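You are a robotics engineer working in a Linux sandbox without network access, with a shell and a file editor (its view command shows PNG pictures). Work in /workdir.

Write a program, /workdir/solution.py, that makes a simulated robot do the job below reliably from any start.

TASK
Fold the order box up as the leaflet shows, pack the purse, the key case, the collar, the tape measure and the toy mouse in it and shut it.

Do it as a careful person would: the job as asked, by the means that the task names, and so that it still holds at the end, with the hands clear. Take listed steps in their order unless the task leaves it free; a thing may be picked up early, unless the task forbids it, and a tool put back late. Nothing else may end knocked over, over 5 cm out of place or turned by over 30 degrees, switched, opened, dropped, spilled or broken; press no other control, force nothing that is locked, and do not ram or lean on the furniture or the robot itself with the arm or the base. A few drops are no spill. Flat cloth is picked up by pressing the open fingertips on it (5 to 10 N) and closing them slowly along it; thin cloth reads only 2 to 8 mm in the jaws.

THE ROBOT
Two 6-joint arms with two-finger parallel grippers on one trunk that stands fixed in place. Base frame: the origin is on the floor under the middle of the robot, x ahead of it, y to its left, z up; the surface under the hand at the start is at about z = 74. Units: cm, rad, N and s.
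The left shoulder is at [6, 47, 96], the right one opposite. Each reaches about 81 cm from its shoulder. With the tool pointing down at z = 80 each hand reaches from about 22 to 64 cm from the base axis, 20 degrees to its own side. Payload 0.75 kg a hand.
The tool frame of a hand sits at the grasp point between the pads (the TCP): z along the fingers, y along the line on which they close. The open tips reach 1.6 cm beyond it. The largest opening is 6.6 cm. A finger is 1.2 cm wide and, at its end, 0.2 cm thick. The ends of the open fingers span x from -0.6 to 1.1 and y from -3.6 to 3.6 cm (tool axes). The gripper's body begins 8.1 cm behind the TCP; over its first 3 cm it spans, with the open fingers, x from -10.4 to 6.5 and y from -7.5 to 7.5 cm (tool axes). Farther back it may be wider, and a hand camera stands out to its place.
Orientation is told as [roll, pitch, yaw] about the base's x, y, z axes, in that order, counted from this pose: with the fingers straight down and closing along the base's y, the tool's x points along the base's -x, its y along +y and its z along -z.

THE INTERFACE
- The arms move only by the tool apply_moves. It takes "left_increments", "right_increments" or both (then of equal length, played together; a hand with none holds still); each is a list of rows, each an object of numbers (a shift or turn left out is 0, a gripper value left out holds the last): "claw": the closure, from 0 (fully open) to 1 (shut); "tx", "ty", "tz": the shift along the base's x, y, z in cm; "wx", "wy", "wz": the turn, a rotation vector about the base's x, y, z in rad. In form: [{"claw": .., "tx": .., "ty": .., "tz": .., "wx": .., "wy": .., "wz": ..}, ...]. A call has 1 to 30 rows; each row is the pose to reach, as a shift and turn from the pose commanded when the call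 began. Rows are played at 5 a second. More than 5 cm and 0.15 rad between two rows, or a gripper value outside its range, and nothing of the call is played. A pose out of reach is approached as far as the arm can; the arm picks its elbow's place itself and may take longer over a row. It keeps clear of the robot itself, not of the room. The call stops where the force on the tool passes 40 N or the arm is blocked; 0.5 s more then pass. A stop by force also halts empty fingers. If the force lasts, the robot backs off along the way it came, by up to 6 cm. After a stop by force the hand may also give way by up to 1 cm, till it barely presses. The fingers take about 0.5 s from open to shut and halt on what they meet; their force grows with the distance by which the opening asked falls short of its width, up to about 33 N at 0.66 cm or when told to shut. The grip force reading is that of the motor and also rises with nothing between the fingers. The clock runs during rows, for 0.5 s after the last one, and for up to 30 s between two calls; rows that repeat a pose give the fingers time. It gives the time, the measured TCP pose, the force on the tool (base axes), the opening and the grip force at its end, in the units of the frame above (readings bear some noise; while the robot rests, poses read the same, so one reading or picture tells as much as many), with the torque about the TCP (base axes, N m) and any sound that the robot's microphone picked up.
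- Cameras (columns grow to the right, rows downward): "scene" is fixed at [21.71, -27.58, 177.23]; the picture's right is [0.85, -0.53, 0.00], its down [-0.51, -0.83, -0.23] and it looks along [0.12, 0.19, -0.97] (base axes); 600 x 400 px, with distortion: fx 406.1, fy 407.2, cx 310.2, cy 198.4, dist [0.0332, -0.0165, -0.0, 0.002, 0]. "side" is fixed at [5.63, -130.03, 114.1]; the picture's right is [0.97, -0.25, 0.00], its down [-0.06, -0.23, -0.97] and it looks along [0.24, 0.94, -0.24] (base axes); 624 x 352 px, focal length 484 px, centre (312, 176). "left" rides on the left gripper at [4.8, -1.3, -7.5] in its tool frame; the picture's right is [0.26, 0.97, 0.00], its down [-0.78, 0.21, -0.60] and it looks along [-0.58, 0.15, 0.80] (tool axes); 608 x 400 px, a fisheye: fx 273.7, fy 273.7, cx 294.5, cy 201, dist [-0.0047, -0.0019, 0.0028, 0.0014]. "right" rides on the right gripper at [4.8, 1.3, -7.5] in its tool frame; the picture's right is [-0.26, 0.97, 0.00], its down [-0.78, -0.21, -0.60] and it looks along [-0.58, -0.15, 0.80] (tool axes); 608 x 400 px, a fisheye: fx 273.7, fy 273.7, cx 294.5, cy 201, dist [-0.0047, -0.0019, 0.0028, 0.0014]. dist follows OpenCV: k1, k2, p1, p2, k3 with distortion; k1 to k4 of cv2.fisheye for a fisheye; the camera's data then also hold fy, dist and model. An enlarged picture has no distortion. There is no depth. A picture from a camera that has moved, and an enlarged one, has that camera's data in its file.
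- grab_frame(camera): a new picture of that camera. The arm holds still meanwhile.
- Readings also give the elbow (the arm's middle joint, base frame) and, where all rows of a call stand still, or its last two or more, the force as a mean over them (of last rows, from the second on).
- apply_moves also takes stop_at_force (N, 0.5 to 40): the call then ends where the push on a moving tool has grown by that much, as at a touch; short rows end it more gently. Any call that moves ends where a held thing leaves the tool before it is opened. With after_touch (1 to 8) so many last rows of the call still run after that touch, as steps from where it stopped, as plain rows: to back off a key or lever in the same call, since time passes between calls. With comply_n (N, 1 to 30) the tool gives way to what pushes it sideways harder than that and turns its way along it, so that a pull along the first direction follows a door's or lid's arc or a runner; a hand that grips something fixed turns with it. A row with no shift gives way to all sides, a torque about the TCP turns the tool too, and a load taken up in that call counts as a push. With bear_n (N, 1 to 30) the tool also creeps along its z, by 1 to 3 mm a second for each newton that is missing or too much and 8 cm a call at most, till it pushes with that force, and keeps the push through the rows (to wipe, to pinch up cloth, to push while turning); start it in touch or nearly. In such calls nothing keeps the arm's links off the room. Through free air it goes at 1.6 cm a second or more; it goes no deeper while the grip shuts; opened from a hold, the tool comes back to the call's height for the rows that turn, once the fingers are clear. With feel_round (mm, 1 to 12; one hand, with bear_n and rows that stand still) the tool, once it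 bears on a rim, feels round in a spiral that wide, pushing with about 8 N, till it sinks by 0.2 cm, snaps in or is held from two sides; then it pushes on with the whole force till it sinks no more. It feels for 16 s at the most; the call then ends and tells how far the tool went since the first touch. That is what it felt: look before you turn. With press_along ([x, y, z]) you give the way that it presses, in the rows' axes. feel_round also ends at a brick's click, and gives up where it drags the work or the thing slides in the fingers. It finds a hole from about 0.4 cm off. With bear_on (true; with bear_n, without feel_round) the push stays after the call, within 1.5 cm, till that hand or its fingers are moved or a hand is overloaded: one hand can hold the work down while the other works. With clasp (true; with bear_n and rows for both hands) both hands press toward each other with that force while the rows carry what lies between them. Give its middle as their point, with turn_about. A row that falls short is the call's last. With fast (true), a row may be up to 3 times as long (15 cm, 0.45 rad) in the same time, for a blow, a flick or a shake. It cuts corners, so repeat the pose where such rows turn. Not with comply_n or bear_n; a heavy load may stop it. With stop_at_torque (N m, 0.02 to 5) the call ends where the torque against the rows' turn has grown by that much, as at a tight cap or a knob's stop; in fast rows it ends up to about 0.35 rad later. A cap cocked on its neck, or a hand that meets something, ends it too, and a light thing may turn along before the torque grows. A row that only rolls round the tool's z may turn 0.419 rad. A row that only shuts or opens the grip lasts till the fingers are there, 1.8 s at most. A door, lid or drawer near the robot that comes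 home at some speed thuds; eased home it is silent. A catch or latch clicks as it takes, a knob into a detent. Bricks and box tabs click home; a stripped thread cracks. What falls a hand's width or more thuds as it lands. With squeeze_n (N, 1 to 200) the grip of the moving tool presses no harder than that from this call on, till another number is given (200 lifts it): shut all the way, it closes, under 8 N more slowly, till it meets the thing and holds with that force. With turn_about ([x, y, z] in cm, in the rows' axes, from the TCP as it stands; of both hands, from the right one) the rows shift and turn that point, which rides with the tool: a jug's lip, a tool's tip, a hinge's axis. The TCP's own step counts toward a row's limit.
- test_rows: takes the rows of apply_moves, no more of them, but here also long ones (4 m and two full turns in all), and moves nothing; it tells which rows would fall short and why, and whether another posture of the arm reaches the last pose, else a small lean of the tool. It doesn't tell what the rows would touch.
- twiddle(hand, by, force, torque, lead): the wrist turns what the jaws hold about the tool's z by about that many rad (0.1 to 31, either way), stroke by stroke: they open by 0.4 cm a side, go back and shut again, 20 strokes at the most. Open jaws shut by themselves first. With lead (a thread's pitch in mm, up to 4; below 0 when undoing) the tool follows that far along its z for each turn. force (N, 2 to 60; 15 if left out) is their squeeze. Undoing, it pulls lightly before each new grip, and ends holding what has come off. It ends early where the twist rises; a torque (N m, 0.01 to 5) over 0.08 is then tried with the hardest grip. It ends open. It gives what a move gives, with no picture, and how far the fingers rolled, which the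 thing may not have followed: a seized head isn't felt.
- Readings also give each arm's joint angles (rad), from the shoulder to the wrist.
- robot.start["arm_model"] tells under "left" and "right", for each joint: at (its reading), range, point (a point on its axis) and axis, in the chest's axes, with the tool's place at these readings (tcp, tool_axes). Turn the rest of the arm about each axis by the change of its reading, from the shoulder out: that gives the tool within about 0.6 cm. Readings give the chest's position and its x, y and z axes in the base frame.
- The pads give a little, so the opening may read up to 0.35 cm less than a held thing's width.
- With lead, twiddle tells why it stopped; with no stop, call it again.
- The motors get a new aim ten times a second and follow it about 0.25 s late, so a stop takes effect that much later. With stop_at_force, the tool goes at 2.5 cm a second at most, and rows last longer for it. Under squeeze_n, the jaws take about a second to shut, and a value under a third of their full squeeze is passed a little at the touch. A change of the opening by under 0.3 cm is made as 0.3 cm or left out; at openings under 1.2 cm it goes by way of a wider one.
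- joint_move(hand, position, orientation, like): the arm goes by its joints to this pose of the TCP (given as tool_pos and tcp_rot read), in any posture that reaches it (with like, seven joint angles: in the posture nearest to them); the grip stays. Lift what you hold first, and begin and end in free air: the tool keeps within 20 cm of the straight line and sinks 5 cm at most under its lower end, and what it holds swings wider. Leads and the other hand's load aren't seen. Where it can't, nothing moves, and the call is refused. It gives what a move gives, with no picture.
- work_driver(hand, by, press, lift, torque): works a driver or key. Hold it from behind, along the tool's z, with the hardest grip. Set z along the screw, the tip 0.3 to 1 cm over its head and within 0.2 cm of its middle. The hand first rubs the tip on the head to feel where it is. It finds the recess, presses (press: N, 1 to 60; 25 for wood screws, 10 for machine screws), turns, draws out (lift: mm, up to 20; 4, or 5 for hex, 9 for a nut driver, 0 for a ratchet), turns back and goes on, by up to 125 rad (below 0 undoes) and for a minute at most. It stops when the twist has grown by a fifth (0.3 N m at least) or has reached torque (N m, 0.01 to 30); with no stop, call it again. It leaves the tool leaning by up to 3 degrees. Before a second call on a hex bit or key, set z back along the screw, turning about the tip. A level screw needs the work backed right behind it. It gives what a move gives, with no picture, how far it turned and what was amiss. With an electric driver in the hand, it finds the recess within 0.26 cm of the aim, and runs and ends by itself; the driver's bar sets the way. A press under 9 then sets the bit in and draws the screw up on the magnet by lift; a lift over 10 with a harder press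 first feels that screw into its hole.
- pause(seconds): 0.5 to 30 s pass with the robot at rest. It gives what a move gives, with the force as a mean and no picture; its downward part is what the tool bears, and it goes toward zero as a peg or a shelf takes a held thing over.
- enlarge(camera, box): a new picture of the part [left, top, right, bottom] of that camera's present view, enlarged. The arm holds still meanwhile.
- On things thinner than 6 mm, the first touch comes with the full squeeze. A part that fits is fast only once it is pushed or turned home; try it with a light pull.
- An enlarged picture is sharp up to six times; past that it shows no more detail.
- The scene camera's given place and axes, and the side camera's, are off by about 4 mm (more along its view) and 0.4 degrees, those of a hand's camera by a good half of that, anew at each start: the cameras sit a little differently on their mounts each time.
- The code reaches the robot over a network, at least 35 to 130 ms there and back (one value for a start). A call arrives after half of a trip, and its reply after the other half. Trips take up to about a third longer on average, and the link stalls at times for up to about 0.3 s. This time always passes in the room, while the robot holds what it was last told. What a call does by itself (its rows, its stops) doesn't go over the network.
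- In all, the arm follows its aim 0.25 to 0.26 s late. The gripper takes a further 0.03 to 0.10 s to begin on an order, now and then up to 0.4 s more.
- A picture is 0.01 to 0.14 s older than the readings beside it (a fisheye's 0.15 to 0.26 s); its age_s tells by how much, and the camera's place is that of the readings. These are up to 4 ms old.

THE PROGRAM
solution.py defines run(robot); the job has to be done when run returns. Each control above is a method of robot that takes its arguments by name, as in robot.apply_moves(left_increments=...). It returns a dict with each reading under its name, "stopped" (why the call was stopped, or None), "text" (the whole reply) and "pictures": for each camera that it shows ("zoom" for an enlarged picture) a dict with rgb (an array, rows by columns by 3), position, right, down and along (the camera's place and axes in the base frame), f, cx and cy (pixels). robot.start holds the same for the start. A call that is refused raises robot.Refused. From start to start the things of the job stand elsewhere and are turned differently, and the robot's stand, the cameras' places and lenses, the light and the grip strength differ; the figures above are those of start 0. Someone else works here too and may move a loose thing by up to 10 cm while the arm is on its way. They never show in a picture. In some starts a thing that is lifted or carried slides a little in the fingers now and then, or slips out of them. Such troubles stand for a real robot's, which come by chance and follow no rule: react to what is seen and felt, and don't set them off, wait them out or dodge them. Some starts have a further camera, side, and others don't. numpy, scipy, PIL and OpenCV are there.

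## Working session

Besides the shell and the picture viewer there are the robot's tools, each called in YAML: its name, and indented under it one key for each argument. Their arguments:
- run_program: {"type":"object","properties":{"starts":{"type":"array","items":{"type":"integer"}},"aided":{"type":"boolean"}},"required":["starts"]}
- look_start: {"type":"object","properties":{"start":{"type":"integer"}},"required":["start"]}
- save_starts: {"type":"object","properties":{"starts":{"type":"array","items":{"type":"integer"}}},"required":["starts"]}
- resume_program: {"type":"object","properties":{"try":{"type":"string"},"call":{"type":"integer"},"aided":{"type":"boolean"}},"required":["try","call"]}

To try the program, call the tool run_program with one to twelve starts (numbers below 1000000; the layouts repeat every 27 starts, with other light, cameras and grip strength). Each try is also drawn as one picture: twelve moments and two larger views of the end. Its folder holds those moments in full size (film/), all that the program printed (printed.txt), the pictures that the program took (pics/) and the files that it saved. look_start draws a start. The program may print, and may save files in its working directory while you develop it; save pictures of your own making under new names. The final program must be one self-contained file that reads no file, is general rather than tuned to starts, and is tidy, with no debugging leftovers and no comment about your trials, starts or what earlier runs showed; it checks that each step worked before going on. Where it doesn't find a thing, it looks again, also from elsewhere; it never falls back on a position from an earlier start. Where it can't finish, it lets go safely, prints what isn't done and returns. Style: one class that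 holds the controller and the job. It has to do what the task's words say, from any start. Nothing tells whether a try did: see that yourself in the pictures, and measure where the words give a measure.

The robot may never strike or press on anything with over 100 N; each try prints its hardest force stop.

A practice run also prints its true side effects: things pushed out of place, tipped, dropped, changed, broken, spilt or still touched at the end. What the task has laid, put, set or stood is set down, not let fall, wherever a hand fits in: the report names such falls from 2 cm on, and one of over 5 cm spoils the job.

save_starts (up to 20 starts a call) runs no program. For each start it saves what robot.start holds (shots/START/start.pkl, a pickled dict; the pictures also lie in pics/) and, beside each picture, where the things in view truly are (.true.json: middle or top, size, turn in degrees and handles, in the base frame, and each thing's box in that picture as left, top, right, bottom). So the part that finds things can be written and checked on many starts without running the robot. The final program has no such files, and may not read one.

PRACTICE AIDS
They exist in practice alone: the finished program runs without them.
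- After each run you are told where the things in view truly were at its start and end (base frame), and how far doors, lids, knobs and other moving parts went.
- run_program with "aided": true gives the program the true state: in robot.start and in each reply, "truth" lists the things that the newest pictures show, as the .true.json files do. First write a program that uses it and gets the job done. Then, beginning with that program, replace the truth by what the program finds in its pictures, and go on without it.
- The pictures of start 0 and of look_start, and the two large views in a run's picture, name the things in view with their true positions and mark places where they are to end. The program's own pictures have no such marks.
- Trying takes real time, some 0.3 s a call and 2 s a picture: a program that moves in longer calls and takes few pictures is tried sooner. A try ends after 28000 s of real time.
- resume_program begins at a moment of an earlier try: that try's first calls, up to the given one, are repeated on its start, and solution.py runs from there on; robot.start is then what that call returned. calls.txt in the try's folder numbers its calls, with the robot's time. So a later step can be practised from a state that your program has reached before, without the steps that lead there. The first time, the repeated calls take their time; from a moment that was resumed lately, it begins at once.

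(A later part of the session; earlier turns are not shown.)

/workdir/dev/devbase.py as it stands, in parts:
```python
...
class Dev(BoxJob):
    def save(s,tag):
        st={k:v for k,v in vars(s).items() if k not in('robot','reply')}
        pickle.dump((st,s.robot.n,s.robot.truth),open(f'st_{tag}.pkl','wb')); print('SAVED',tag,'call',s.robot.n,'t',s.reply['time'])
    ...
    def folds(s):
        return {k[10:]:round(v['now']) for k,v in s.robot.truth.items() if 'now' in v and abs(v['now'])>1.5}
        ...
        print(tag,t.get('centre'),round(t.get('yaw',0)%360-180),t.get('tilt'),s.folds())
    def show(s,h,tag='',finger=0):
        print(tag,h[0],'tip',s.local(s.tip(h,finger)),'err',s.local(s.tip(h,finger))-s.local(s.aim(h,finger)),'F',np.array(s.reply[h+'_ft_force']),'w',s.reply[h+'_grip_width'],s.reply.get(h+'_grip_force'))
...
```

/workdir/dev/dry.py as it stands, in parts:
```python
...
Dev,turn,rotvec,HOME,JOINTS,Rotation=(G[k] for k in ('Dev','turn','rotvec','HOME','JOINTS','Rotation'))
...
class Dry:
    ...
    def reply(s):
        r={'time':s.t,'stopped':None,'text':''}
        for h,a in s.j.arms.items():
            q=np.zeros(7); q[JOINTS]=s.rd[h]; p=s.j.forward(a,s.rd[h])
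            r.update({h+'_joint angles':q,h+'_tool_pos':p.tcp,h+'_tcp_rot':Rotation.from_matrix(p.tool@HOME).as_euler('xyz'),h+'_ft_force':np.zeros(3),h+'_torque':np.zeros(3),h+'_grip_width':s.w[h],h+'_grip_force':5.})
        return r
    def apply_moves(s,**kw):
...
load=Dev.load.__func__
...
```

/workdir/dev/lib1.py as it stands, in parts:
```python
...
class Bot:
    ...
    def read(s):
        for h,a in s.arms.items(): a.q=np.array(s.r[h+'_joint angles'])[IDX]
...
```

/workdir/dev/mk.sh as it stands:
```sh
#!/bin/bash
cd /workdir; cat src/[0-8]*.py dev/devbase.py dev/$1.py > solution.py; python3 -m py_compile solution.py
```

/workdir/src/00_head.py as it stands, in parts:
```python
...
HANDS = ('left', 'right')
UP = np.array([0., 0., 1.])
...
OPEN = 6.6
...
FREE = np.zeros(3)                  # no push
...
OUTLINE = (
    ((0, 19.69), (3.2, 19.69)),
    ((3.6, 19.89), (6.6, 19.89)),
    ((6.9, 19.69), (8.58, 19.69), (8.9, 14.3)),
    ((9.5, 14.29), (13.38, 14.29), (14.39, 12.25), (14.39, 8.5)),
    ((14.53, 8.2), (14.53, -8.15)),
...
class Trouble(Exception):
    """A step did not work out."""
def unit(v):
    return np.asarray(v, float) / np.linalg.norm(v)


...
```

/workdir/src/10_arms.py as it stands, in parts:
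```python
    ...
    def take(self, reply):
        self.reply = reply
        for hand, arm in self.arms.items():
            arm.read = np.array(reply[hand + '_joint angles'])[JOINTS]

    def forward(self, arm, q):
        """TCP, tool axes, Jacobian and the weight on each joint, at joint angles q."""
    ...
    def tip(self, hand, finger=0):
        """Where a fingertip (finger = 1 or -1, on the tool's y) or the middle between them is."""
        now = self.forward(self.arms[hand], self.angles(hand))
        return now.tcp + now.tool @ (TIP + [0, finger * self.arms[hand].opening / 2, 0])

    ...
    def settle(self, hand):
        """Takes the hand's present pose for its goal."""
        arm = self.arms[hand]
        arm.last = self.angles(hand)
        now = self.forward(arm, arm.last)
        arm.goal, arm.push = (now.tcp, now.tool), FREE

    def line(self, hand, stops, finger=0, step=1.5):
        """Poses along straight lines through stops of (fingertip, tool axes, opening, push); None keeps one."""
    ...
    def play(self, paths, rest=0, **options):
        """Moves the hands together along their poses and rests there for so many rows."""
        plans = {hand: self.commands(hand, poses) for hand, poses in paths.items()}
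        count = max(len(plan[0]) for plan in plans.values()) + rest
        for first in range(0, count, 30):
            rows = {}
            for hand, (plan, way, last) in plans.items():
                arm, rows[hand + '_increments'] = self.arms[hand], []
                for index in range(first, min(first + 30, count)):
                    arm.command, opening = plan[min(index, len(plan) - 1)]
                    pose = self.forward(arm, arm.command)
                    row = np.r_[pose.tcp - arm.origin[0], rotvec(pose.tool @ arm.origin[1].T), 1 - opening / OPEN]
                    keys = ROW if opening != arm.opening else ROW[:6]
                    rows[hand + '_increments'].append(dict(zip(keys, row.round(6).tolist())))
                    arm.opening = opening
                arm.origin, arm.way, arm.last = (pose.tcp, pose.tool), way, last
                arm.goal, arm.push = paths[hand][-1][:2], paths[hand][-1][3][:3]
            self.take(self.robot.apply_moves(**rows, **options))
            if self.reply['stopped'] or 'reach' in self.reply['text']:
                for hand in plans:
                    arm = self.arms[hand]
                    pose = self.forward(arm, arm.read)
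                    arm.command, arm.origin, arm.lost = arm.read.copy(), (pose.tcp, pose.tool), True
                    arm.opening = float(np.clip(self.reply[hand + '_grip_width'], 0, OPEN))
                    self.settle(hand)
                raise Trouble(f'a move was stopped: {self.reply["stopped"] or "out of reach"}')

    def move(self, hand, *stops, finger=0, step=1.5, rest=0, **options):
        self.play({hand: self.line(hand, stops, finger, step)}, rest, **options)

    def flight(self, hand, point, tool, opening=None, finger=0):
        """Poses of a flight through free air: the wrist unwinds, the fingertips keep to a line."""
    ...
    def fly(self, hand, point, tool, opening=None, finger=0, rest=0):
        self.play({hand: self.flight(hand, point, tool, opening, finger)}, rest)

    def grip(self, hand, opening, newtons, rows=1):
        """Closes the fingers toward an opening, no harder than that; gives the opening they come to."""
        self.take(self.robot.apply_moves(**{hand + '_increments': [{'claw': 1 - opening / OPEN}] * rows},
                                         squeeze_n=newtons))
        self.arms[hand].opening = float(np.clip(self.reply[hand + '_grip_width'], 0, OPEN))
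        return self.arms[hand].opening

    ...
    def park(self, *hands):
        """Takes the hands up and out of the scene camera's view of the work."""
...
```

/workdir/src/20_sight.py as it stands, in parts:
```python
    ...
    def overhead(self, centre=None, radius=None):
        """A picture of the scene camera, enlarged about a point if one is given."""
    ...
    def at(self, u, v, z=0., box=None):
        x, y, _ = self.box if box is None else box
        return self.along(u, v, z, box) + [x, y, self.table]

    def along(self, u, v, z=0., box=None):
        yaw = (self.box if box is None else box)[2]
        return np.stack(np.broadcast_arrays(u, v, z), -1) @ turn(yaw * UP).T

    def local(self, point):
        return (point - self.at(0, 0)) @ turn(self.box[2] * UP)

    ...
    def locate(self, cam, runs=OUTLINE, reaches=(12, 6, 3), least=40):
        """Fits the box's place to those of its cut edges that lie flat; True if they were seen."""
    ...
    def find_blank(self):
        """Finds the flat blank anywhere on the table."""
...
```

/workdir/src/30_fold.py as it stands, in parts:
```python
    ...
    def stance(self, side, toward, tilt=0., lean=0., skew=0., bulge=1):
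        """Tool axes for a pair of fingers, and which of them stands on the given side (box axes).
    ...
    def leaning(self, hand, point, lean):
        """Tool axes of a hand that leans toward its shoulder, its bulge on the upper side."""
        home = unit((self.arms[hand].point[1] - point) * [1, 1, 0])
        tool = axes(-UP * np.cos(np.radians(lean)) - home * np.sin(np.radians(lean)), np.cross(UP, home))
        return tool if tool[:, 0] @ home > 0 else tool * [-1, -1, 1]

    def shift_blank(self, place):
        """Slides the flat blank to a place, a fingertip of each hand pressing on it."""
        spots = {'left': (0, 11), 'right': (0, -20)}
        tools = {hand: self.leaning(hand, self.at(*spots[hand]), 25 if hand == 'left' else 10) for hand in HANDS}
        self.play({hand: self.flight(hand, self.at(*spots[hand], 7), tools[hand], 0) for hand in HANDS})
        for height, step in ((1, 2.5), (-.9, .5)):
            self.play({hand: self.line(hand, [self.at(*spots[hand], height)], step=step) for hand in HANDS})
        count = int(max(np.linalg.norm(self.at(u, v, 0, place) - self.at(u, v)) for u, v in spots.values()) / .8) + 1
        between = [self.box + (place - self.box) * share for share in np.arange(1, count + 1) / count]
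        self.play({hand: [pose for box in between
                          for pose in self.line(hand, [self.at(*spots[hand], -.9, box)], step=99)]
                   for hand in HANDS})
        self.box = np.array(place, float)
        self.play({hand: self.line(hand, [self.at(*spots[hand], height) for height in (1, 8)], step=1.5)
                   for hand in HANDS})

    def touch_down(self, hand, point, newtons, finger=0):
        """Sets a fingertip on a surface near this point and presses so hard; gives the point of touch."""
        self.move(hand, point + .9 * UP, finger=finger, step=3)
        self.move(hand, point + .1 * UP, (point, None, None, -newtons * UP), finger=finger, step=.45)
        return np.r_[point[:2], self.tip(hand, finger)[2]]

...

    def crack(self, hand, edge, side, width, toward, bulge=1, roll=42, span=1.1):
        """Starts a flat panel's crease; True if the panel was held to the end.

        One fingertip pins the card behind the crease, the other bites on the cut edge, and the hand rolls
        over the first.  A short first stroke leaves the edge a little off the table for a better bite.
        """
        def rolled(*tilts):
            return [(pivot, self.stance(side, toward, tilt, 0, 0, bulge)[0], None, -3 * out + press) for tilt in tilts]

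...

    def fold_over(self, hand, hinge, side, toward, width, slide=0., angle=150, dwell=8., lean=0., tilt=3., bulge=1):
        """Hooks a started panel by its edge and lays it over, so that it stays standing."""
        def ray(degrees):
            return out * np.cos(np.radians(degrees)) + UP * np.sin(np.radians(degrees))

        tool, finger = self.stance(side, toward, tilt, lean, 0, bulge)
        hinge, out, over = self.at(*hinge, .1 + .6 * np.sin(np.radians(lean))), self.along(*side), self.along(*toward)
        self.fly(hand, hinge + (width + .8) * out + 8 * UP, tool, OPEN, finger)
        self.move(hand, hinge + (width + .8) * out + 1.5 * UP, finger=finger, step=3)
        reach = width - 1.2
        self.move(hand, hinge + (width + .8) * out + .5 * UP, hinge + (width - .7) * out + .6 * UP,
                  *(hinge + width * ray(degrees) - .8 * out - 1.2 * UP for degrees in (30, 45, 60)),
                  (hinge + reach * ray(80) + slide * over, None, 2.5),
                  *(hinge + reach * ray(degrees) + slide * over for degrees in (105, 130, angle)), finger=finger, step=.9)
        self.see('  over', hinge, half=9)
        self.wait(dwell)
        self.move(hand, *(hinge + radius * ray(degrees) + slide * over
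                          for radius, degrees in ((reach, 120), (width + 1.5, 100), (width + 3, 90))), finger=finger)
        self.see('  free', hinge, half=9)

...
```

```bash
cd /workdir; python3 - <<'E'
p='src/10_arms.py'; s=open(p).read()
a=s.index("            self.take(self.robot.apply_moves(**rows, **options))"); b=s.index("    def move(self, hand")
s=s[:a]+'''            self.send(rows, **options)

    def send(self, rows, **options):
        """Plays rows; after a stop the hands' aims are where they stand."""
        self.take(self.robot.apply_moves(**{hand + '_increments': rows[hand] for hand in rows}, **options))
        if self.reply['stopped'] or 'reach' in self.reply['text']:
            for hand in rows:
                arm = self.arms[hand]
                pose = self.forward(arm, arm.read)
                arm.command, arm.origin, arm.lost = arm.read.copy(), (pose.tcp, pose.tool), True
                arm.opening = self.width(hand)
                self.settle(hand)
            raise Trouble(f'a move was stopped: {self.reply["stopped"] or "out of reach"}')

    def width(self, hand):
        return float(np.clip(self.reply[hand + '_grip_width'], 0, OPEN))

'''+s[b:]
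s=s.replace("arm, rows[hand + '_increments'] = self.arms[hand], []","arm, rows[hand] = self.arms[hand], []").replace("rows[hand + '_increments'].append(","rows[hand].append(")
s=s.replace("""        self.take(self.robot.apply_moves(**{hand + '_increments': [{'claw': 1 - opening / OPEN}] * rows},
                                         squeeze_n=newtons))
        self.arms[hand].opening = float(np.clip(self.reply[hand + '_grip_width'], 0, OPEN))
""","""        self.send({hand: [{'claw': 1 - opening / OPEN}] * rows}, squeeze_n=newtons)
        self.arms[hand].opening = self.width(hand)
""")
open(p,'w').write(s)
E
cat > dev/x3.py <<'E'
def run(robot):
    j=Dev.load(robot,'046_start4','s'); at=j.at; hand='right'; self=j; dry=getattr(j,'dry',0)
    def ang(tag,name,outer,pic=1):
        if dry: return
        if pic: j.overhead(at(-12,-4),9)
        o,i=j.local(j.tip(hand,outer)),j.local(j.tip(hand,-outer))
        print(f'{tag:9s} a {j.robot.truth["order box "+name]["now"]:4.1f} O {o[0]:.2f} {o[2]:.2f} I {i[0]:.2f} {i[2]:.2f} w {j.reply[hand+"_grip_width"]:.2f} g {j.reply[hand+"_grip_force"]:.1f} F {np.linalg.norm(j.reply[hand+"_ft_force"]):.0f} tq',j.local(np.array(j.reply[hand+'_torque'])+at(0,0))[1].round(1))
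    for both,pre,cap in ((1.5,0,16),(2.1,8,16),(.9,0,16),(1.5,0,24)):
        edge,side,width,toward,bulge,name=(-14.53,-4),(-1,0),5.43,(0,-1),-1,'right side'
        T=lambda t:self.stance(side, toward, t, 0, 0, bulge)[0]
        def rolled(*tilts):
            return [(pivot, T(tilt), None, -3 * out + press) for tilt in tilts]
        arm, out, press = self.arms[hand], self.along(*side), -18 * UP
        outer = self.stance(side, toward, 0, 0, 0, bulge)[1]
        spot = self.at(*edge, .1) + .4 * out
        try:
            self.fly(hand, spot + 3 * UP, T(3), OPEN, outer)
            self.touch_down(hand, spot, 7, outer)
            self.move(hand,(spot-.7*out,None,None,-7*UP-4*out),finger=outer,step=.3); ang('slid',name,outer,0)
            here=np.r_[self.tip(hand,outer)[:2],spot[2]]
            self.move(hand,(here,T(both),None,press-2*out),finger=outer); ang('pressed',name,outer,0)
            if pre:
                self.grip(hand, 5.6, pre); ang('grip',name,outer,0)
                pivot = np.r_[self.tip(hand, -outer)[:2], self.table + .25]
                self.move(hand, *rolled(both-1), finger=-outer, step=9); ang('roll',name,outer,0)
            self.grip(hand, width - .4, cap); ang('bite',name,outer)
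            pivot = np.r_[self.tip(hand, -outer)[:2], self.table + .25]
            for t in ((.3,-1,-2.5),(-4,-6,-8,-10)):
                self.move(hand, *rolled(*t), finger=-outer, step=9); ang(f'roll {t[-1]:.1f}',name,outer)
        except Trouble as e: print('slip')
        pivot=self.tip(hand,-outer)
        self.move(hand, (pivot, None, min(OPEN, arm.opening + .5), FREE), (pivot + .8 * UP, None, OPEN),pivot + 4 * UP + 1 * out, finger=-outer)
        self.grip(hand, OPEN, 200)
        if not dry: b=j.box; j.locate(j.overhead(at(0,-7),30),OUTLINE[6:]); print('end',j.robot.truth["order box "+name]["now"],j.box-b)
E
dev/mk.sh x3; python3 dev/dry.py 2>&1 | grep "!!\|dry\|Error\|Trouble"
```

```text
dry end t= 55.59999999999998
```

resume_program:
  try: "046_start4"
  call: 40
  aided: true

```text
start 4: the program ran to its end; ended at 156 s after 58 calls; force stops 0; side effects: none; picture: runs/049_start4/film.png
truly, at the start (base frame, cm): order box middle [42.6, -7.2, 74.1], turned 177.0 degrees; purse middle [69.6, 16.9, 74.9], turned -94.0 degrees; order box inside top [42.6, -7.3, 74.2], turned 177.0 degrees; key case middle [57.1, 29.5, 74.9], turned 137.0 degrees; collar middle [30.9, 17.4, 74.8], turned 144.0 degrees; tape measure middle [48.4, 18.5, 74.8], turned -140.0 degrees; toy mouse middle [58.8, 14.4, 74.9], turned -17.0 degrees; brass paw type middle [33.8, 30.0, 75.1], turned -90.0 degrees; brass e type middle [41.8, 30.0, 75.1], turned -90.0 degrees; brass h type middle [33.8, 35.5, 75.1], turned -90.0 degrees; brass s type middle [49.8, 30.0, 75.1], turned -90.0 degrees; order box right side middle [30.8, -6.6, 74.1], turned to 0.0 degrees (shut 90.0, open 0.0); thumb nut middle [33.8, 44.0, 74.8], turned -90.0 degrees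; order box right front ear middle [31.4, 4.5, 74.1], turned to -0.0 degrees (shut 90.0, open 0.0); order box front wall middle [43.2, 4.0, 74.1], turned to -0.0 degrees (shut 90.0, open 0.0); order box wall top middle [43.3, 6.9, 74.1], turned to -0.0 degrees (shut 90.0, open 0.0)
truly, at the end (base frame, cm): order box middle [41.5, -10.0, 74.1], turned -174.0 degrees; purse middle [69.6, 16.9, 74.9], turned -94.0 degrees; order box inside top [41.5, -10.2, 74.2], turned -174.0 degrees; key case middle [57.1, 29.5, 74.9], turned 137.0 degrees; collar middle [30.9, 17.4, 74.8], turned 144.0 degrees; tape measure middle [48.4, 18.5, 74.8], turned -140.0 degrees; toy mouse middle [58.8, 14.4, 74.9], turned -17.0 degrees; order box right side middle [29.8, -11.3, 74.1], turned to 0.1 degrees (shut 90.0, open 0.0); order box right back ear middle [31.0, -22.4, 74.1], turned to 0.5 degrees (shut 90.0, open 0.0); order box back wall middle [42.7, -21.1, 74.1], turned to 0.0 degrees (shut 90.0, open 0.0); order box right front ear middle [28.6, -0.3, 74.1], turned to 0.4 degrees (shut 90.0, open 0.0); order box right lid wing middle [33.1, -33.5, 74.1], turned to 0.3 degrees (shut 90.0, open 0.0); order box front wall middle [40.3, 1.1, 74.1], turned to 0.2 degrees (shut 90.0, open 0.0); order box wall top middle [39.9, 4.0, 74.1], turned to 0.0 degrees (shut 90.0, open 0.0); order box lid middle [43.9, -31.9, 74.1], turned to -0.0 degrees (shut 90.0, open 0.0); order box inner wall middle [39.6, 6.9, 74.1], turned to -0.1 degrees (shut 90.0, open 0.0)
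truly, parts that move: order box right side turns from 90 (shut) to 0 (open) degrees: 0 at the start, 0 to 13.3 on the way, 0.1 at the end; order box right front ear turns from 90 (shut) to 0 (open) degrees: -0 at the start, -0 to 0.5 on the way, 0.4 at the end; order box front wall turns from 90 (shut) to 0 (open) degrees: -0 at the start, -0 to 0.4 on the way, 0.2 at the end; order box wall top turns from 90 (shut) to 0 (open) degrees: -0 at the start, -0 to 0.2 on the way, 0 at the end; order box right lid wing turns from 90 (shut) to 0 (open) degrees: 0.3 at the start, 0.3 to 0.3 on the way, 0.3 at the end; order box lid flap turns from 90 (shut) to 0 (open) degrees: 0.1 at the start, 0.1 to 0.1 on the way, 0.1 at the end; order box right back ear turns from 90 (shut) to 0 (open) degrees: 0 at the start, 0 to 0.5 on the way, 0.5 at the end; order box back wall turns from 90 (shut) to 0 (open) degrees: -0 at the start, -0 to 0.2 on the way, 0 at the end
slid      a  0.1 O -14.67 0.15 I -8.07 0.43 w 6.59 g 0.2 F 25 tq 0.7
pressed   a  0.1 O -14.70 0.10 I -8.10 0.26 w 6.59 g 0.2 F 26 tq -0.5
bite      a  0.2 O -14.44 0.15 I -8.08 0.32 w 6.36 g 14.9 F 21 tq -0.6
roll -2.5 a  4.9 O -14.40 0.57 I -8.04 0.31 w 6.36 g 14.9 F 25 tq -0.8
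roll -10.0 a  0.1 O -13.95 1.33 I -7.68 0.27 w 5.26 g 0.1 F 19 tq -0.4
end 0.6 [ 0.41  0.23 -0.01]
slid      a  0.6 O -14.72 0.12 I -8.13 0.40 w 6.59 g 0.5 F 26 tq 0.8
pressed   a  0.6 O -14.76 0.15 I -8.17 0.39 w 6.59 g 0.0 F 27 tq 1.2
grip      a  0.6 O -14.71 0.12 I -8.83 0.30 w 5.88 g 7.7 F 26 tq 0.3
roll      a  1.1 O -14.75 0.15 I -8.87 0.27 w 5.87 g 6.7 F 25 tq -0.7
bite      a  1.4 O -14.64 0.18 I -8.83 0.27 w 5.82 g 15.2 F 24 tq -0.7
roll -2.5 a  5.1 O -14.56 0.56 I -8.74 0.31 w 5.82 g 14.4 F 25 tq -0.7
roll -10.0 a 13.3 O -14.43 1.31 I -8.70 0.32 w 5.80 g 14.2 F 26 tq -0.8
end 0.1 [ 0.25  0.05 -0.01]
slid      a  0.1 O -14.61 0.12 I -8.02 0.39 w 6.59 g 0.5 F 26 tq 0.7
pressed   a  0.1 O -14.56 0.12 I -7.96 0.27 w 6.58 g 0.0 F 24 tq -0.8
bite      a  0.5 O -14.47 0.15 I -7.95 0.27 w 6.52 g 14.8 F 23 tq -0.7
roll -2.5 a  4.8 O -14.39 0.58 I -7.87 0.30 w 6.52 g 14.3 F 25 tq -0.8
roll -10.0 a  0.4 O -13.85 1.26 I -7.43 0.15 w 4.98 g 0.0 F 18 tq -0.7
end 0.7 [ 0.48  0.24 -0.  ]
slid      a  0.7 O -14.65 0.12 I -8.06 0.41 w 6.59 g 0.4 F 23 tq 0.7
pressed   a  0.7 O -14.62 0.14 I -8.02 0.31 w 6.59 g 0.2 F 25 tq -0.2
bite      a  1.3 O -14.35 0.12 I -8.15 0.28 w 6.20 g 18.1 F 23 tq -0.5
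roll -2.5 a  6.2 O -14.44 0.61 I -8.25 0.30 w 5.61 g 19.1 F 26 tq -0.6
roll -10.0 a 13.3 O -14.32 1.32 I -8.21 0.24 w 5.40 g 13.4 F 25 tq -0.7
end 0.1 [ 0.81  0.17 -0.01]
```

```bash
cd /workdir; python3 - <<'E'
p='src/30_fold.py'; s=open(p).read()
a=s.index("    def shift_blank("); b=s.index("    def touch_down(")
s=s[:a]+'''    def shift_blank(self, place):
        """Slides the flat blank to a place, a fingertip of each hand pressing on it."""
        spots = {'left': (0, 17), 'right': (0, -18)}
        tools = {hand: self.leaning(hand, self.at(*spots[hand]), 25 if hand == 'left' else 10) for hand in HANDS}
        self.play({hand: self.flight(hand, self.at(*spots[hand], 7), tools[hand], 0) for hand in HANDS})
        self.play({hand: self.line(hand, [self.at(*spots[hand], 1.2)], step=2.5) for hand in HANDS})
        self.play({hand: self.line(hand, [(self.at(*spots[hand], .3), None, None, -9 * UP)], step=.4) for hand in HANDS})
        travel = {hand: self.at(*spots[hand], 0, place) - self.at(*spots[hand]) for hand in HANDS}
        count = int(max(map(np.linalg.norm, travel.values())) / .8) + 1
        between = [self.box + (place - self.box) * share for share in np.arange(1, count + 1) / count]
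        self.play({hand: [self.line(hand, [(self.at(*spots[hand], .3, box), None, None, 4 * unit(travel[hand]) - 9 * UP)],
                                    step=99)[-1] for box in between] for hand in HANDS})
        self.box = np.array(place, float)
        self.play({hand: self.line(hand, [(self.at(*spots[hand], height), None, None, FREE) for height in (.8, 8)])
                   for hand in HANDS})

'''+s[b:]
a=s.index("    def crack("); b=s.index("    def fold_over(")
s=s[:a]+'''    def crack(self, hand, edge, side, width, toward, bulge=1, roll=38, span=1.1):
        """Starts a flat panel's crease; True if the panel was held to the end.

        One fingertip pins the card behind the crease, the other bites on the cut edge, and the hand rolls
        over the first.  A short first stroke leaves the edge a little off the table for a better bite.
        """
        def tool(tilt):
            return self.stance(side, toward, tilt, 0, 0, bulge)[0]

        def roll_to(*tilts, rest=0):
            self.move(hand, *((pivot, tool(tilt), None, press) for tilt in tilts), finger=-outer, step=9, rest=rest)

        def twist():
            return np.cross(out, UP) @ self.reply[hand + '_torque']

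        arm, out, outer = self.arms[hand], self.along(*side), self.stance(side, toward, 0, 0, 0, bulge)[1]
        spot, press, level, held = self.at(*edge, .1) + .4 * out, -18 * UP - 2 * out, 3.2, False
        self.fly(hand, spot + 7 * UP, tool(level), min(OPEN, width + span), outer)
        try:
            self.touch_down(hand, spot, 7, outer)
            self.move(hand, (spot - .7 * out, None, None, -7 * UP - 4 * out), finger=outer, step=.3)
            spot = np.r_[self.tip(hand, outer)[:2], spot[2]]
            self.move(hand, (spot, None, None, press), finger=outer)
            most = twist(); log=[most]
            while level > 0 and twist() > most - .65:       # till the inner fingertip takes over the load
                level -= .4
                self.move(hand, (spot, tool(level)), finger=outer)
                most = max(most, twist()); log.append(twist())
            print('  level',round(level,1),np.round(log,1))
            self.grip(hand, width - .3, 9)
            pivot = np.r_[self.tip(hand, -outer)[:2], self.table + .25]
            roll_to(*(level - np.array([1, 2, 3, 3.8])))
            self.peek(hand,'first',edge,outer)
            self.move(hand, (pivot, None, min(OPEN, arm.opening + .45)), finger=-outer, rest=3)
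            roll_to(level - 2, level - .8, level + .3)
            self.peek(hand,'back',edge,outer)
            self.grip(hand, width - .6, 14)
            self.peek(hand,'bite',edge,outer)
            roll_to(*(level - np.array([1, 2.5, 4, 6])), *np.arange(-7, -roll - 1, -3), rest=8)
            held = self.reply[hand + '_grip_force'] > 2.5
            self.peek(hand,'rolled',edge,outer)
        except Trouble:
            pass
        pivot = self.tip(hand, -outer)
        self.move(hand, (pivot, None, min(OPEN, arm.opening + .5), FREE), (pivot + .8 * UP, None, OPEN),
                  pivot + 8 * UP + 2 * out, finger=-outer)
        self.grip(hand, OPEN, 200)
        return held

'''+s[b:]
open(p,'w').write(s)
p='dev/devbase.py'; s=open(p).read()
s=s.replace("    def show(s,h","""    def peek(s,h,tag,edge,outer):
        if getattr(s,'dry',0) or not getattr(s,'verbose',0): return
        s.overhead(s.at(*edge),9); o,i=s.local(s.tip(h,outer)),s.local(s.tip(h,-outer)); k=int(abs(edge[1])>15 and abs(edge[0])<9)
        n={(1,0):['left side'],(-1,0):['right side'],(1,1):['left lid wing'],(-1,1):['right lid wing']}[(np.sign(edge[0]),int(edge[1]<-15))] if not k else ['wall top','inner wall'] if edge[1]>0 else ['lid flap']
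        print(f'  {tag:6s}',[s.robot.truth['order box '+m]['now'] for m in n],f'O {o[k]:.2f} {o[2]:.2f} I {i[k]:.2f} {i[2]:.2f} w {s.reply[h+"_grip_width"]:.2f} g {s.reply[h+"_grip_force"]:.1f} F {np.linalg.norm(s.reply[h+"_ft_force"]):.0f}')
    def show(s,h""")
open(p,'w').write(s)
E
cat > dev/x3.py <<'E'
def run(robot):
    j=Dev.load(robot,'046_start4','s'); at=j.at; dry=getattr(j,'dry',0); j.verbose=1
    def refit(runs=OUTLINE):
        if not dry: b=j.box.copy(); print('refit',j.locate(j.overhead(at(0,-7),30),runs),(j.box-b)*[1,1,57],j.folds())
    j.shift_blank(np.array([39,-12.5,np.radians(12)])); j.park(*HANDS)
    if not dry: j.find_blank(); print(j.box)
    j.save('s')
    for args in (((-2.2,19.69),(0,1),5.39,(1,0),1),((-14.53,-4),(-1,0),5.43,(0,-1),-1),((14.53,-5),(1,0),5.43,(0,-1),-1),
                 ((13.45,-23),(1,0),4.65,(0,-1),-1),((-13.45,-23),(-1,0),4.65,(0,-1),-1),((0,-34.7),(0,-1),4.6,(1,0),1)):
        for k in range(2):
            ok=j.crack('right',*args); print('crack',args[0],ok); refit()
            if ok or dry: break
E
dev/mk.sh x3; python3 dev/dry.py 2>&1 | grep "!!\|dry\|Error\|Trouble\|crack"
```

```text
crack (-2.2, 19.69) True
crack (-14.53, -4) True
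crack (14.53, -5) True
crack (13.45, -23) True
crack (-13.45, -23) True
crack (0, -34.7) True
dry end t= 199.40000000000026
```

resume_program:
  try: "046_start4"
  call: 40
  aided: true

```text
start 4: the program ran to its end; ended at 505 s after 274 calls; force stops 0; side effects: none; picture: runs/050_start4/film.png
truly, at the start (base frame, cm): order box middle [42.6, -7.2, 74.1], turned 177.0 degrees; purse middle [69.6, 16.9, 74.9], turned -94.0 degrees; order box inside top [42.6, -7.3, 74.2], turned 177.0 degrees; key case middle [57.1, 29.5, 74.9], turned 137.0 degrees; collar middle [30.9, 17.4, 74.8], turned 144.0 degrees; tape measure middle [48.4, 18.5, 74.8], turned -140.0 degrees; toy mouse middle [58.8, 14.4, 74.9], turned -17.0 degrees; brass paw type middle [33.8, 30.0, 75.1], turned -90.0 degrees; brass e type middle [41.8, 30.0, 75.1], turned -90.0 degrees; brass h type middle [33.8, 35.5, 75.1], turned -90.0 degrees; brass s type middle [49.8, 30.0, 75.1], turned -90.0 degrees; order box right side middle [30.8, -6.6, 74.1], turned to 0.0 degrees (shut 90.0, open 0.0); thumb nut middle [33.8, 44.0, 74.8], turned -90.0 degrees; order box right front ear middle [31.4, 4.5, 74.1], turned to -0.0 degrees (shut 90.0, open 0.0); order box front wall middle [43.2, 4.0, 74.1], turned to -0.0 degrees (shut 90.0, open 0.0); order box wall top middle [43.3, 6.9, 74.1], turned to -0.0 degrees (shut 90.0, open 0.0)
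truly, at the end (base frame, cm): order box middle [41.9, -11.7, 74.1], turned -174.0 degrees; purse middle [69.6, 16.9, 74.9], turned -94.0 degrees; order box inside top [41.9, -11.8, 74.2], turned -174.0 degrees; key case middle [57.1, 29.5, 74.9], turned 137.0 degrees; collar middle [30.9, 17.4, 74.8], turned 144.0 degrees; tape measure middle [48.4, 18.5, 74.8], turned -140.0 degrees; toy mouse middle [58.8, 14.4, 74.9], turned -17.0 degrees; order box lid flap middle [45.5, -43.8, 74.1], turned to 0.4 degrees (shut 90.0, open 0.0); order box lid middle [44.4, -33.5, 74.1], turned to 0.0 degrees (shut 90.0, open 0.0); order box right lid wing middle [33.8, -35.1, 75.1], turned to 27.7 degrees (shut 90.0, open 0.0); order box left lid wing middle [55.2, -32.7, 74.1], turned to 1.1 degrees (shut 90.0, open 0.0); order box back wall middle [43.2, -22.8, 74.1], turned to -0.0 degrees (shut 90.0, open 0.0); oil bottle middle [27.3, -63.3, 77.9], turned -90.0 degrees; order box left back ear middle [54.9, -21.4, 74.1], turned to 0.2 degrees (shut 90.0, open 0.0); order box right back ear middle [31.5, -24.0, 74.1], turned to 0.2 degrees (shut 90.0, open 0.0); thumb nut middle [33.8, 44.0, 74.8], turned -90.0 degrees
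truly, parts that move: order box right side turns from 90 (shut) to 0 (open) degrees: 0 at the start, 0 to 3.2 on the way, 0.2 at the end; order box right front ear turns from 90 (shut) to 0 (open) degrees: -0 at the start, -0 to 0.3 on the way, 0.3 at the end; order box front wall turns from 90 (shut) to 0 (open) degrees: -0 at the start, -0.2 to 0.3 on the way, 0.2 at the end; order box wall top turns from 90 (shut) to 0 (open) degrees: -0 at the start, -0.5 to 7.7 on the way, -0.3 at the end; order box right lid wing turns from 90 (shut) to 0 (open) degrees: 0.3 at the start, 0.2 to 57.7 on the way, 27.7 at the end; order box lid flap turns from 90 (shut) to 0 (open) degrees: 0.1 at the start, 0.1 to 5.8 on the way, 0.4 at the end; order box inner wall turns from 90 (shut) to 0 (open) degrees: 0.1 at the start, -0.9 to 33.5 on the way, 12.8 at the end; order box lid turns from 90 (shut) to 0 (open) degrees: 0 at the start, -0.1 to 0.3 on the way, 0 at the end
.53, -5) False
refit True [-1.39 -0.19 -0.17] {'inner wall': 13}
  level 2.8 [0.8 0.1]
  first  [0.1] O 12.49 0.34 I 8.02 0.27 w 4.42 g 0.0 F 16
  back   [0.1] O 12.88 0.01 I 7.97 0.29 w 4.80 g 0.0 F 27
  bite   [0.1] O 12.75 -0.02 I 8.69 0.19 w 4.07 g 0.1 F 18
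NOTE 194 ["right hand out of reach, approached as far as the arm can: row 15 (row 15: the arm can't take that pose from this posture; short by 0.4 cm and 0.052 rad)"]
crack (13.45, -23) False
refit True [-1.23  0.16 -2.71] {'inner wall': 13}
  level 1.2 [ 0.4  0.   0.1  0.1 -0.2 -0.3]
  first  [5.4] O 12.86 0.52 I 7.09 0.27 w 5.75 g 7.8 F 16
  back   [0.7] O 13.24 -0.01 I 7.02 0.19 w 6.24 g 0.0 F 24
  bite   [0.7] O 13.03 0.07 I 7.52 0.25 w 5.52 g 12.0 F 20
NOTE 217 ["right hand out of reach, approached as far as the arm can: row 15 (row 15: the arm can't take that pose from this posture; short by 0.3 cm and 0.07 rad)"]
crack (13.45, -23) False
refit True [-0.89  0.07 -1.74] {'inner wall': 13}
  level 1.2 [ 0.2  0.2  0.2  0.2  0.2 -0.5]
  first  [5.6] O -12.42 0.50 I -6.76 0.25 w 5.64 g 7.7 F 21
  back   [1.0] O -12.84 0.08 I -6.73 0.26 w 6.17 g 1.0 F 10
  bite   [1.0] O -12.50 0.09 I -7.33 0.25 w 5.17 g 11.5 F 9
  rolled [14.4] O -10.79 3.10 I -6.64 0.02 w 4.10 g 0.0 F 22
crack (-13.45, -23) False
refit True [1.83 0.46 2.15] {'inner wall': 13, 'right lid wing': 14}
  level 1.2 [ 0.3  0.3  0.3  0.3 -0.2 -0.7]
  first  [20.1] O -12.51 0.49 I -6.65 0.23 w 5.82 g 8.3 F 19
  back   [16.0] O -12.91 0.07 I -6.60 0.23 w 6.36 g 0.6 F 10
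  bite   [17.2] O -12.41 0.11 I -7.95 0.21 w 4.47 g 9.5 F 7
  rolled [57.7] O -10.27 2.97 I -6.72 0.26 w 4.21 g 8.8 F 27
crack (-13.45, -23) True
refit True [2.01 0.49 1.13] {'inner wall': 13, 'right lid wing': 28}
  level 0.8 [ 0.5  0.4  0.4  0.4  0.5 -0.  -0.6]
  first  [5.8] O -34.06 0.58 I -28.50 0.29 w 5.54 g 8.3 F 9
  back   [0.6] O -34.43 0.02 I -28.41 0.17 w 6.03 g 0.0 F 21
  bite   [0.7] O -34.04 0.06 I -28.50 0.20 w 5.54 g 11.7 F 22
  rolled [0.5] O -32.85 3.09 I -28.40 -0.20 w 3.79 g 0.0 F 21
crack (0, -34.7) False
refit True [-0.03  1.56 -0.34] {'inner wall': 13, 'right lid wing': 28}
  level 1.2 [ 0.7  0.4  0.4  0.4  0.4 -0.7]
  first  [5.3] O -34.79 0.47 I -29.33 0.23 w 5.46 g 8.2 F 12
  back   [0.7] O -35.15 0.04 I -29.23 0.19 w 5.95 g 0.1 F 26
  bite   [0.8] O -34.84 0.04 I -29.41 0.19 w 5.43 g 11.8 F 25
  rolled [0.4] O -33.56 3.17 I -29.20 -0.07 w 4.00 g 0.1 F 20
crack (0, -34.7) False
refit True [ 0.21  0.84 -0.24] {'inner wall': 13, 'right lid wing': 28}
```

```bash
cd /workdir; cat $(ls -d runs/* | tail -1)/printed.txt | cut -c1-170 | head -30
```

```text
[ 39.51 -12.49   0.19]
SAVED s call 48 t 96.0
  level 1.2 [ 0.7  0.2  0.2  0.2  0.2 -0.5]
  first  [2.7, 2.4] O 19.22 0.66 I 12.78 0.37 w 6.45 g 8.5 F 19
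  back   [1.1, -0.9] O 19.39 0.17 I 12.79 0.36 w 6.43 g 7.3 F 28
  bite   [1.0, -0.7] O 19.27 0.17 I 13.28 0.34 w 5.99 g 11.6 F 20
  rolled [0.5, 0.5] O 17.55 3.73 I 12.76 0.14 w 4.70 g 0.1 F 12
crack (-2.2, 19.69) False
refit True [ 0.19 -1.22  0.05] {}
  level 1.2 [ 0.7  0.1  0.2  0.2  0.2 -0.2]
  first  [3.0, 2.8] O 19.05 0.74 I 12.72 0.43 w 6.33 g 8.0 F 21
  back   [1.4, 1.0] O 19.36 0.19 I 12.76 0.35 w 6.59 g 0.0 F 27
  bite   [1.5, 1.1] O 19.14 0.19 I 13.13 0.35 w 6.01 g 11.5 F 22
  rolled [7.7, 33.5] O 17.70 3.92 I 12.89 0.31 w 4.98 g 7.3 F 14
crack (-2.2, 19.69) True
refit True [ 0.36 -1.42  0.34] {'inner wall': 13}
  level 2.8 [1.1 0.4]
  first  [3.2] O -14.33 0.41 I -8.65 0.29 w 5.59 g 7.2 F 25
  back   [1.3] O -14.63 0.17 I -8.51 0.53 w 6.08 g 0.1 F 14
  bite   [1.3] O -14.63 0.14 I -9.68 0.37 w 4.96 g 3.9 F 17
  rolled [0.1] O -12.69 3.23 I -8.72 0.25 w 4.54 g 0.1 F 29
crack (-14.53, -4) False
refit True [ 1.63  0.24 -1.8 ] {'inner wall': 13}
  level 2.8 [1.4 0.4]
  first  [3.0] O -14.49 0.40 I -8.86 0.31 w 5.59 g 8.8 F 23
  back   [1.3] O -14.87 0.14 I -8.79 0.47 w 6.08 g 0.1 F 15
  bite   [1.3] O -14.82 0.15 I -9.91 0.40 w 4.91 g 3.1 F 13
  rolled [0.1] O -12.86 3.24 I -8.95 0.26 w 4.49 g 0.1 F 29
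crack (-14.53, -4) False
refit True [ 1.42  0.17 -1.24] {'inner wall': 13}
```

```bash
cd /workdir; cat runs/050_start4/printed.txt | cut -c1-170 | sed -n 31,46p; python3 dev/mont.py 050 3 0.75 2:5 8:11
```

```text
  level 0.8 [ 0.3  0.1  0.2  0.2  0.1  0.1 -0.6]
  first  [5.5] O 13.72 0.65 I 7.22 0.32 w 6.50 g 7.9 F 21
  back   [0.3] O 13.80 0.06 I 7.21 0.21 w 6.52 g 8.9 F 24
  bite   [0.2] O 13.76 0.06 I 7.26 0.22 w 6.50 g 12.1 F 21
  rolled [0.6] O 12.17 3.84 I 6.96 -0.05 w 4.83 g 0.0 F 11
crack (14.53, -5) False
refit True [-1.32 -0.19  0.29] {'inner wall': 13}
  level 1.2 [ 0.5  0.3  0.1  0.1 -0.  -0.5]
  first  [5.3] O 13.93 0.67 I 7.42 0.38 w 6.51 g 8.2 F 20
  back   [0.7] O 14.03 0.10 I 7.43 0.25 w 6.41 g 5.1 F 23
  bite   [0.5] O 13.92 0.06 I 7.54 0.23 w 6.38 g 12.2 F 20
  rolled [0.6] O 12.33 3.77 I 7.21 -0.04 w 4.75 g 0.0 F 12
crack (14.53, -5) False
refit True [-1.39 -0.19 -0.17] {'inner wall': 13}
  level 2.8 [0.8 0.1]
  first  [0.1] O 12.49 0.34 I 8.02 0.27 w 4.42 g 0.0 F 16
/workdir/runs/050_start4 6
```

View /workdir/dev/v.png

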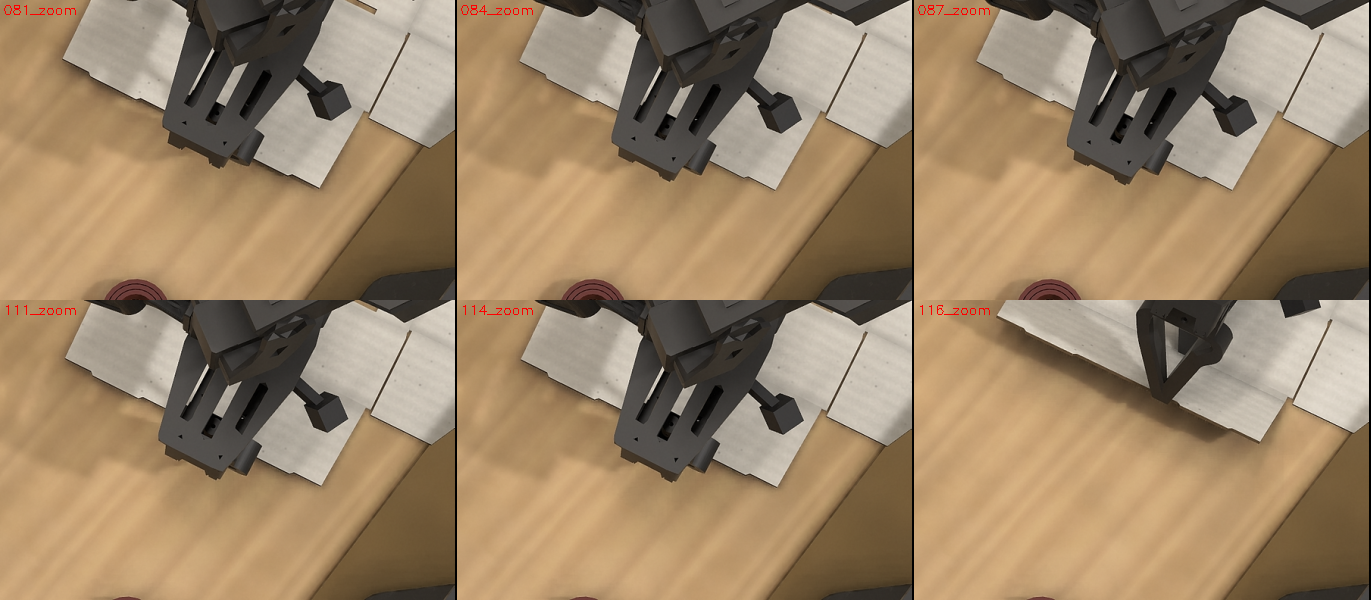

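```bash
cd /workdir; python3 - <<'E'
p='src/30_fold.py'; s=open(p).read()
s=s.replace("bulge=1, roll=38, span=1.1):","bulge=1, roll=30, span=.72):")
s=s.replace("""            self.move(hand, (spot, None, None, press), finger=outer)
            most = twist(); log=[most]
            while level > 0 and twist() > most - .65:       # till the inner fingertip takes over the load
                level -= .4
                self.move(hand, (spot, tool(level)), finger=outer)
                most = max(most, twist()); log.append(twist())
""","""            level = 2.4
            self.move(hand, (spot, None, None, press), (spot, tool(level)), finger=outer)
            first = twist(); log=[first]
            while level > -.5 and twist() > max(first - .4, -.35):      # till the inner fingertip takes the load
                level -= .3
                self.move(hand, (spot, tool(level)), finger=outer); log.append(twist())
""").replace("-18 * UP - 2 * out, 3.2, False","-18 * UP - 2 * out, 3.4, False")
s=s.replace("self.grip(hand, width - .3, 9)","self.grip(hand, width - .1, 8)")
s=s.replace("roll_to(*(level - np.array([1, 2, 3, 3.8])))","roll_to(level - .8, level - 1.6)")
s=s.replace("roll_to(level - 2, level - .8, level + .3)","roll_to(level - .7, level + .2)")
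s=s.replace("self.grip(hand, width - .6, 14)","self.grip(hand, width - .3, 14)")
open(p,'w').write(s)
E
cat > dev/x3.py <<'E'
def run(robot):
    j=Dev.load(robot,'050_start4','s'); at=j.at; dry=getattr(j,'dry',0); j.verbose=1
    def refit(runs=OUTLINE):
        if not dry: b=j.box.copy(); print('refit',j.locate(j.overhead(at(0,-7),30),runs),(j.box-b)*[1,1,57],j.folds())
    for args in (((-2.2,19.69),(0,1),5.39,(1,0),1),((-14.53,-4),(-1,0),5.43,(0,-1),-1),((14.53,-5),(1,0),5.43,(0,-1),-1),
                 ((13.45,-23),(1,0),4.65,(0,-1),-1),((-13.45,-23),(-1,0),4.65,(0,-1),-1),((0,-34.7),(0,-1),4.6,(1,0),1)):
        ok=j.crack('right',*args); print('crack',args[0],ok); refit()
E
dev/mk.sh x3; python3 dev/dry.py 2>&1 | grep "!!\|dry\|Error\|Trouble"
```

```text
dry end t= 182.00000000000026
```

resume_program:
  try: "050_start4"
  call: 48
  aided: true

```text
start 4: the program ran to its end; ended at 299 s after 133 calls; force stops 0; side effects: none; picture: runs/051_start4/film.png
truly, at the start (base frame, cm): order box middle [42.6, -7.2, 74.1], turned 177.0 degrees; purse middle [69.6, 16.9, 74.9], turned -94.0 degrees; order box inside top [42.6, -7.3, 74.2], turned 177.0 degrees; key case middle [57.1, 29.5, 74.9], turned 137.0 degrees; collar middle [30.9, 17.4, 74.8], turned 144.0 degrees; tape measure middle [48.4, 18.5, 74.8], turned -140.0 degrees; toy mouse middle [58.8, 14.4, 74.9], turned -17.0 degrees; brass paw type middle [33.8, 30.0, 75.1], turned -90.0 degrees; brass e type middle [41.8, 30.0, 75.1], turned -90.0 degrees; brass h type middle [33.8, 35.5, 75.1], turned -90.0 degrees; brass s type middle [49.8, 30.0, 75.1], turned -90.0 degrees; order box right side middle [30.8, -6.6, 74.1], turned to 0.0 degrees (shut 90.0,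 open 0.0); thumb nut middle [33.8, 44.0, 74.8], turned -90.0 degrees; order box right front ear middle [31.4, 4.5, 74.1], turned to -0.0 degrees (shut 90.0, open 0.0); order box front wall middle [43.2, 4.0, 74.1], turned to -0.0 degrees (shut 90.0, open 0.0); order box wall top middle [43.3, 6.9, 74.1], turned to -0.0 degrees (shut 90.0, open 0.0)
truly, at the end (base frame, cm): order box middle [39.3, -12.0, 74.1], turned -169.0 degrees; purse middle [69.6, 16.9, 74.9], turned -94.0 degrees; order box inside top [39.3, -12.1, 74.2], turned -169.0 degrees; key case middle [57.1, 29.5, 74.9], turned 137.0 degrees; collar middle [30.9, 17.4, 74.8], turned 144.0 degrees; tape measure middle [48.4, 18.5, 74.8], turned -140.0 degrees; toy mouse middle [58.8, 14.4, 74.9], turned -17.0 degrees; order box lid flap middle [45.4, -43.8, 74.5], turned to 11.0 degrees (shut 90.0, open 0.0); order box lid middle [43.5, -33.6, 74.1], turned to 0.0 degrees (shut 90.0, open 0.0); order box left lid wing middle [54.2, -31.9, 74.5], turned to 11.4 degrees (shut 90.0, open 0.0); order box right lid wing middle [32.9, -36.0, 74.5], turned to 11.9 degrees (shut 90.0, open 0.0); order box back wall middle [41.4, -23.0, 74.1], turned to 0.0 degrees (shut 90.0, open 0.0); oil bottle middle [27.3, -63.3, 77.9], turned -90.0 degrees; order box left back ear middle [52.9, -20.7, 74.6], turned to 0.1 degrees (shut 90.0, open 0.0); order box right back ear middle [29.9, -25.1, 74.6], turned to 0.1 degrees (shut 90.0, open 0.0); thumb nut middle [33.8, 44.0, 74.8], turned -90.0 degrees
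truly, parts that move: order box right side turns from 90 (shut) to 0 (open) degrees: 0 at the start, 0 to 31.8 on the way, 11.5 at the end; order box right front ear turns from 90 (shut) to 0 (open) degrees: -0 at the start, -0 to 0.1 on the way, -0 at the end; order box front wall turns from 90 (shut) to 0 (open) degrees: -0 at the start, -0.2 to 0.3 on the way, 0.2 at the end; order box wall top turns from 90 (shut) to 0 (open) degrees: -0 at the start, -0.1 to 10.8 on the way, 0.1 at the end; order box right lid wing turns from 90 (shut) to 0 (open) degrees: 0.3 at the start, 0 to 31.9 on the way, 11.9 at the end; order box lid flap turns from 90 (shut) to 0 (open) degrees: 0.1 at the start, 0.1 to 30.9 on the way, 11 at the end; order box inner wall turns from 90 (shut) to 0 (open) degrees: 0.1 at the start, -0 to 21.8 on the way, 5.8 at the end; order box lid turns from 90 (shut) to 0 (open) degrees: 0 at the start, -0.2 to 0.2 on the way, 0 at the end
  level 0.6 [ 0.1  0.1  0.1  0.1 -0.1 -0.2 -0.6]
  first  [1.7, 1.2] O 18.87 0.51 I 12.85 0.40 w 6.02 g 7.5 F 22
  back   [1.7, 1.2] O 19.32 0.29 I 12.84 0.40 w 6.55 g 0.8 F 29
  bite   [1.6, 1.2] O 18.95 0.28 I 12.94 0.42 w 6.01 g 11.5 F 23
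  rolled [10.8, 21.8] O 18.09 3.18 I 12.78 0.37 w 5.26 g 5.7 F 16
crack (-2.2, 19.69) True
refit True [ 0.4  -1.41  0.3 ] {'inner wall': 6}
  level 0.9 [ 0.2  0.2  0.2  0.2 -0.1 -0.7]
  first  [2.6] O -13.78 0.35 I -7.70 0.28 w 6.08 g 8.4 F 22
  back   [1.4] O -14.10 0.17 I -7.57 0.33 w 6.57 g 0.1 F 12
  bite   [1.7] O -13.68 0.22 I -8.23 0.35 w 5.45 g 9.2 F 7
  rolled [31.8] O -12.58 2.88 I -7.77 0.31 w 5.33 g 5.9 F 27
crack (-14.53, -4) True
refit True [ 1.49  0.28 -0.6 ] {'right side': 11, 'inner wall': 6}
  level 1.2 [ 0.1  0.1  0.1  0.1 -0.5]
  first  [2.5] O 13.81 0.38 I 7.55 0.33 w 6.24 g 8.3 F 20
  back   [1.3] O 14.10 0.01 I 7.50 0.22 w 6.52 g 0.2 F 26
  bite   [1.6] O 13.94 0.03 I 7.85 0.20 w 6.09 g 12.2 F 23
  rolled [29.9] O 12.77 3.00 I 7.37 0.19 w 5.18 g 3.5 F 14
crack (14.53, -5) True
refit True [-1.61 -0.41  0.38] {'right side': 11, 'inner wall': 6, 'left side': 10}
  level 1.5 [ 0.1  0.1  0.1 -0.5]
  first  [2.7] O 12.63 0.29 I 7.46 0.28 w 5.17 g 5.9 F 16
  back   [1.4] O 13.00 0.03 I 7.38 0.22 w 5.70 g 0.8 F 25
  bite   [1.5] O 12.76 0.01 I 7.78 0.19 w 4.98 g 11.3 F 20
  rolled [31.6] O 11.73 2.54 I 7.31 0.23 w 4.49 g 4.9 F 13
crack (13.45, -23) True
refit True [-0.97 -0.07 -1.46] {'right side': 11, 'inner wall': 6, 'left side': 10, 'left lid wing': 11}
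  level 1.2 [ 0.   0.   0.4  0.  -0.6]
  first  [2.9] O -12.50 0.26 I -7.19 0.20 w 5.31 g 8.3 F 21
  back   [1.5] O -12.75 0.13 I -6.99 0.29 w 5.84 g 1.1 F 10
  bite   [2.0] O -12.44 0.14 I -7.81 0.26 w 4.63 g 8.7 F 9
  rolled [31.9] O -11.46 2.41 I -7.38 0.23 w 4.56 g 5.2 F 30
crack (-13.45, -23) True
refit True [1.12 0.35 2.  ] {'right side': 12, 'inner wall': 6, 'left side': 10, 'right lid wing': 12, 'left lid wing': 11}
  level 1.5 [ 0.3  0.5  0.3 -0.8]
  first  [2.4] O -34.06 0.26 I -28.68 0.25 w 5.38 g 8.1 F 14
  back   [1.3] O -34.41 0.08 I -28.58 0.24 w 5.87 g 0.1 F 20
  bite   [1.3] O -34.22 0.02 I -29.12 0.18 w 5.10 g 11.4 F 20
  rolled [30.9] O -33.15 2.50 I -28.65 0.12 w 4.40 g 3.2 F 22
crack (0, -34.7) True
refit True [-0.13  1.71 -0.44] {'right side': 12, 'lid flap': 11, 'inner wall': 6, 'left side': 10, 'right lid wing': 12, 'left lid wing': 11}
```

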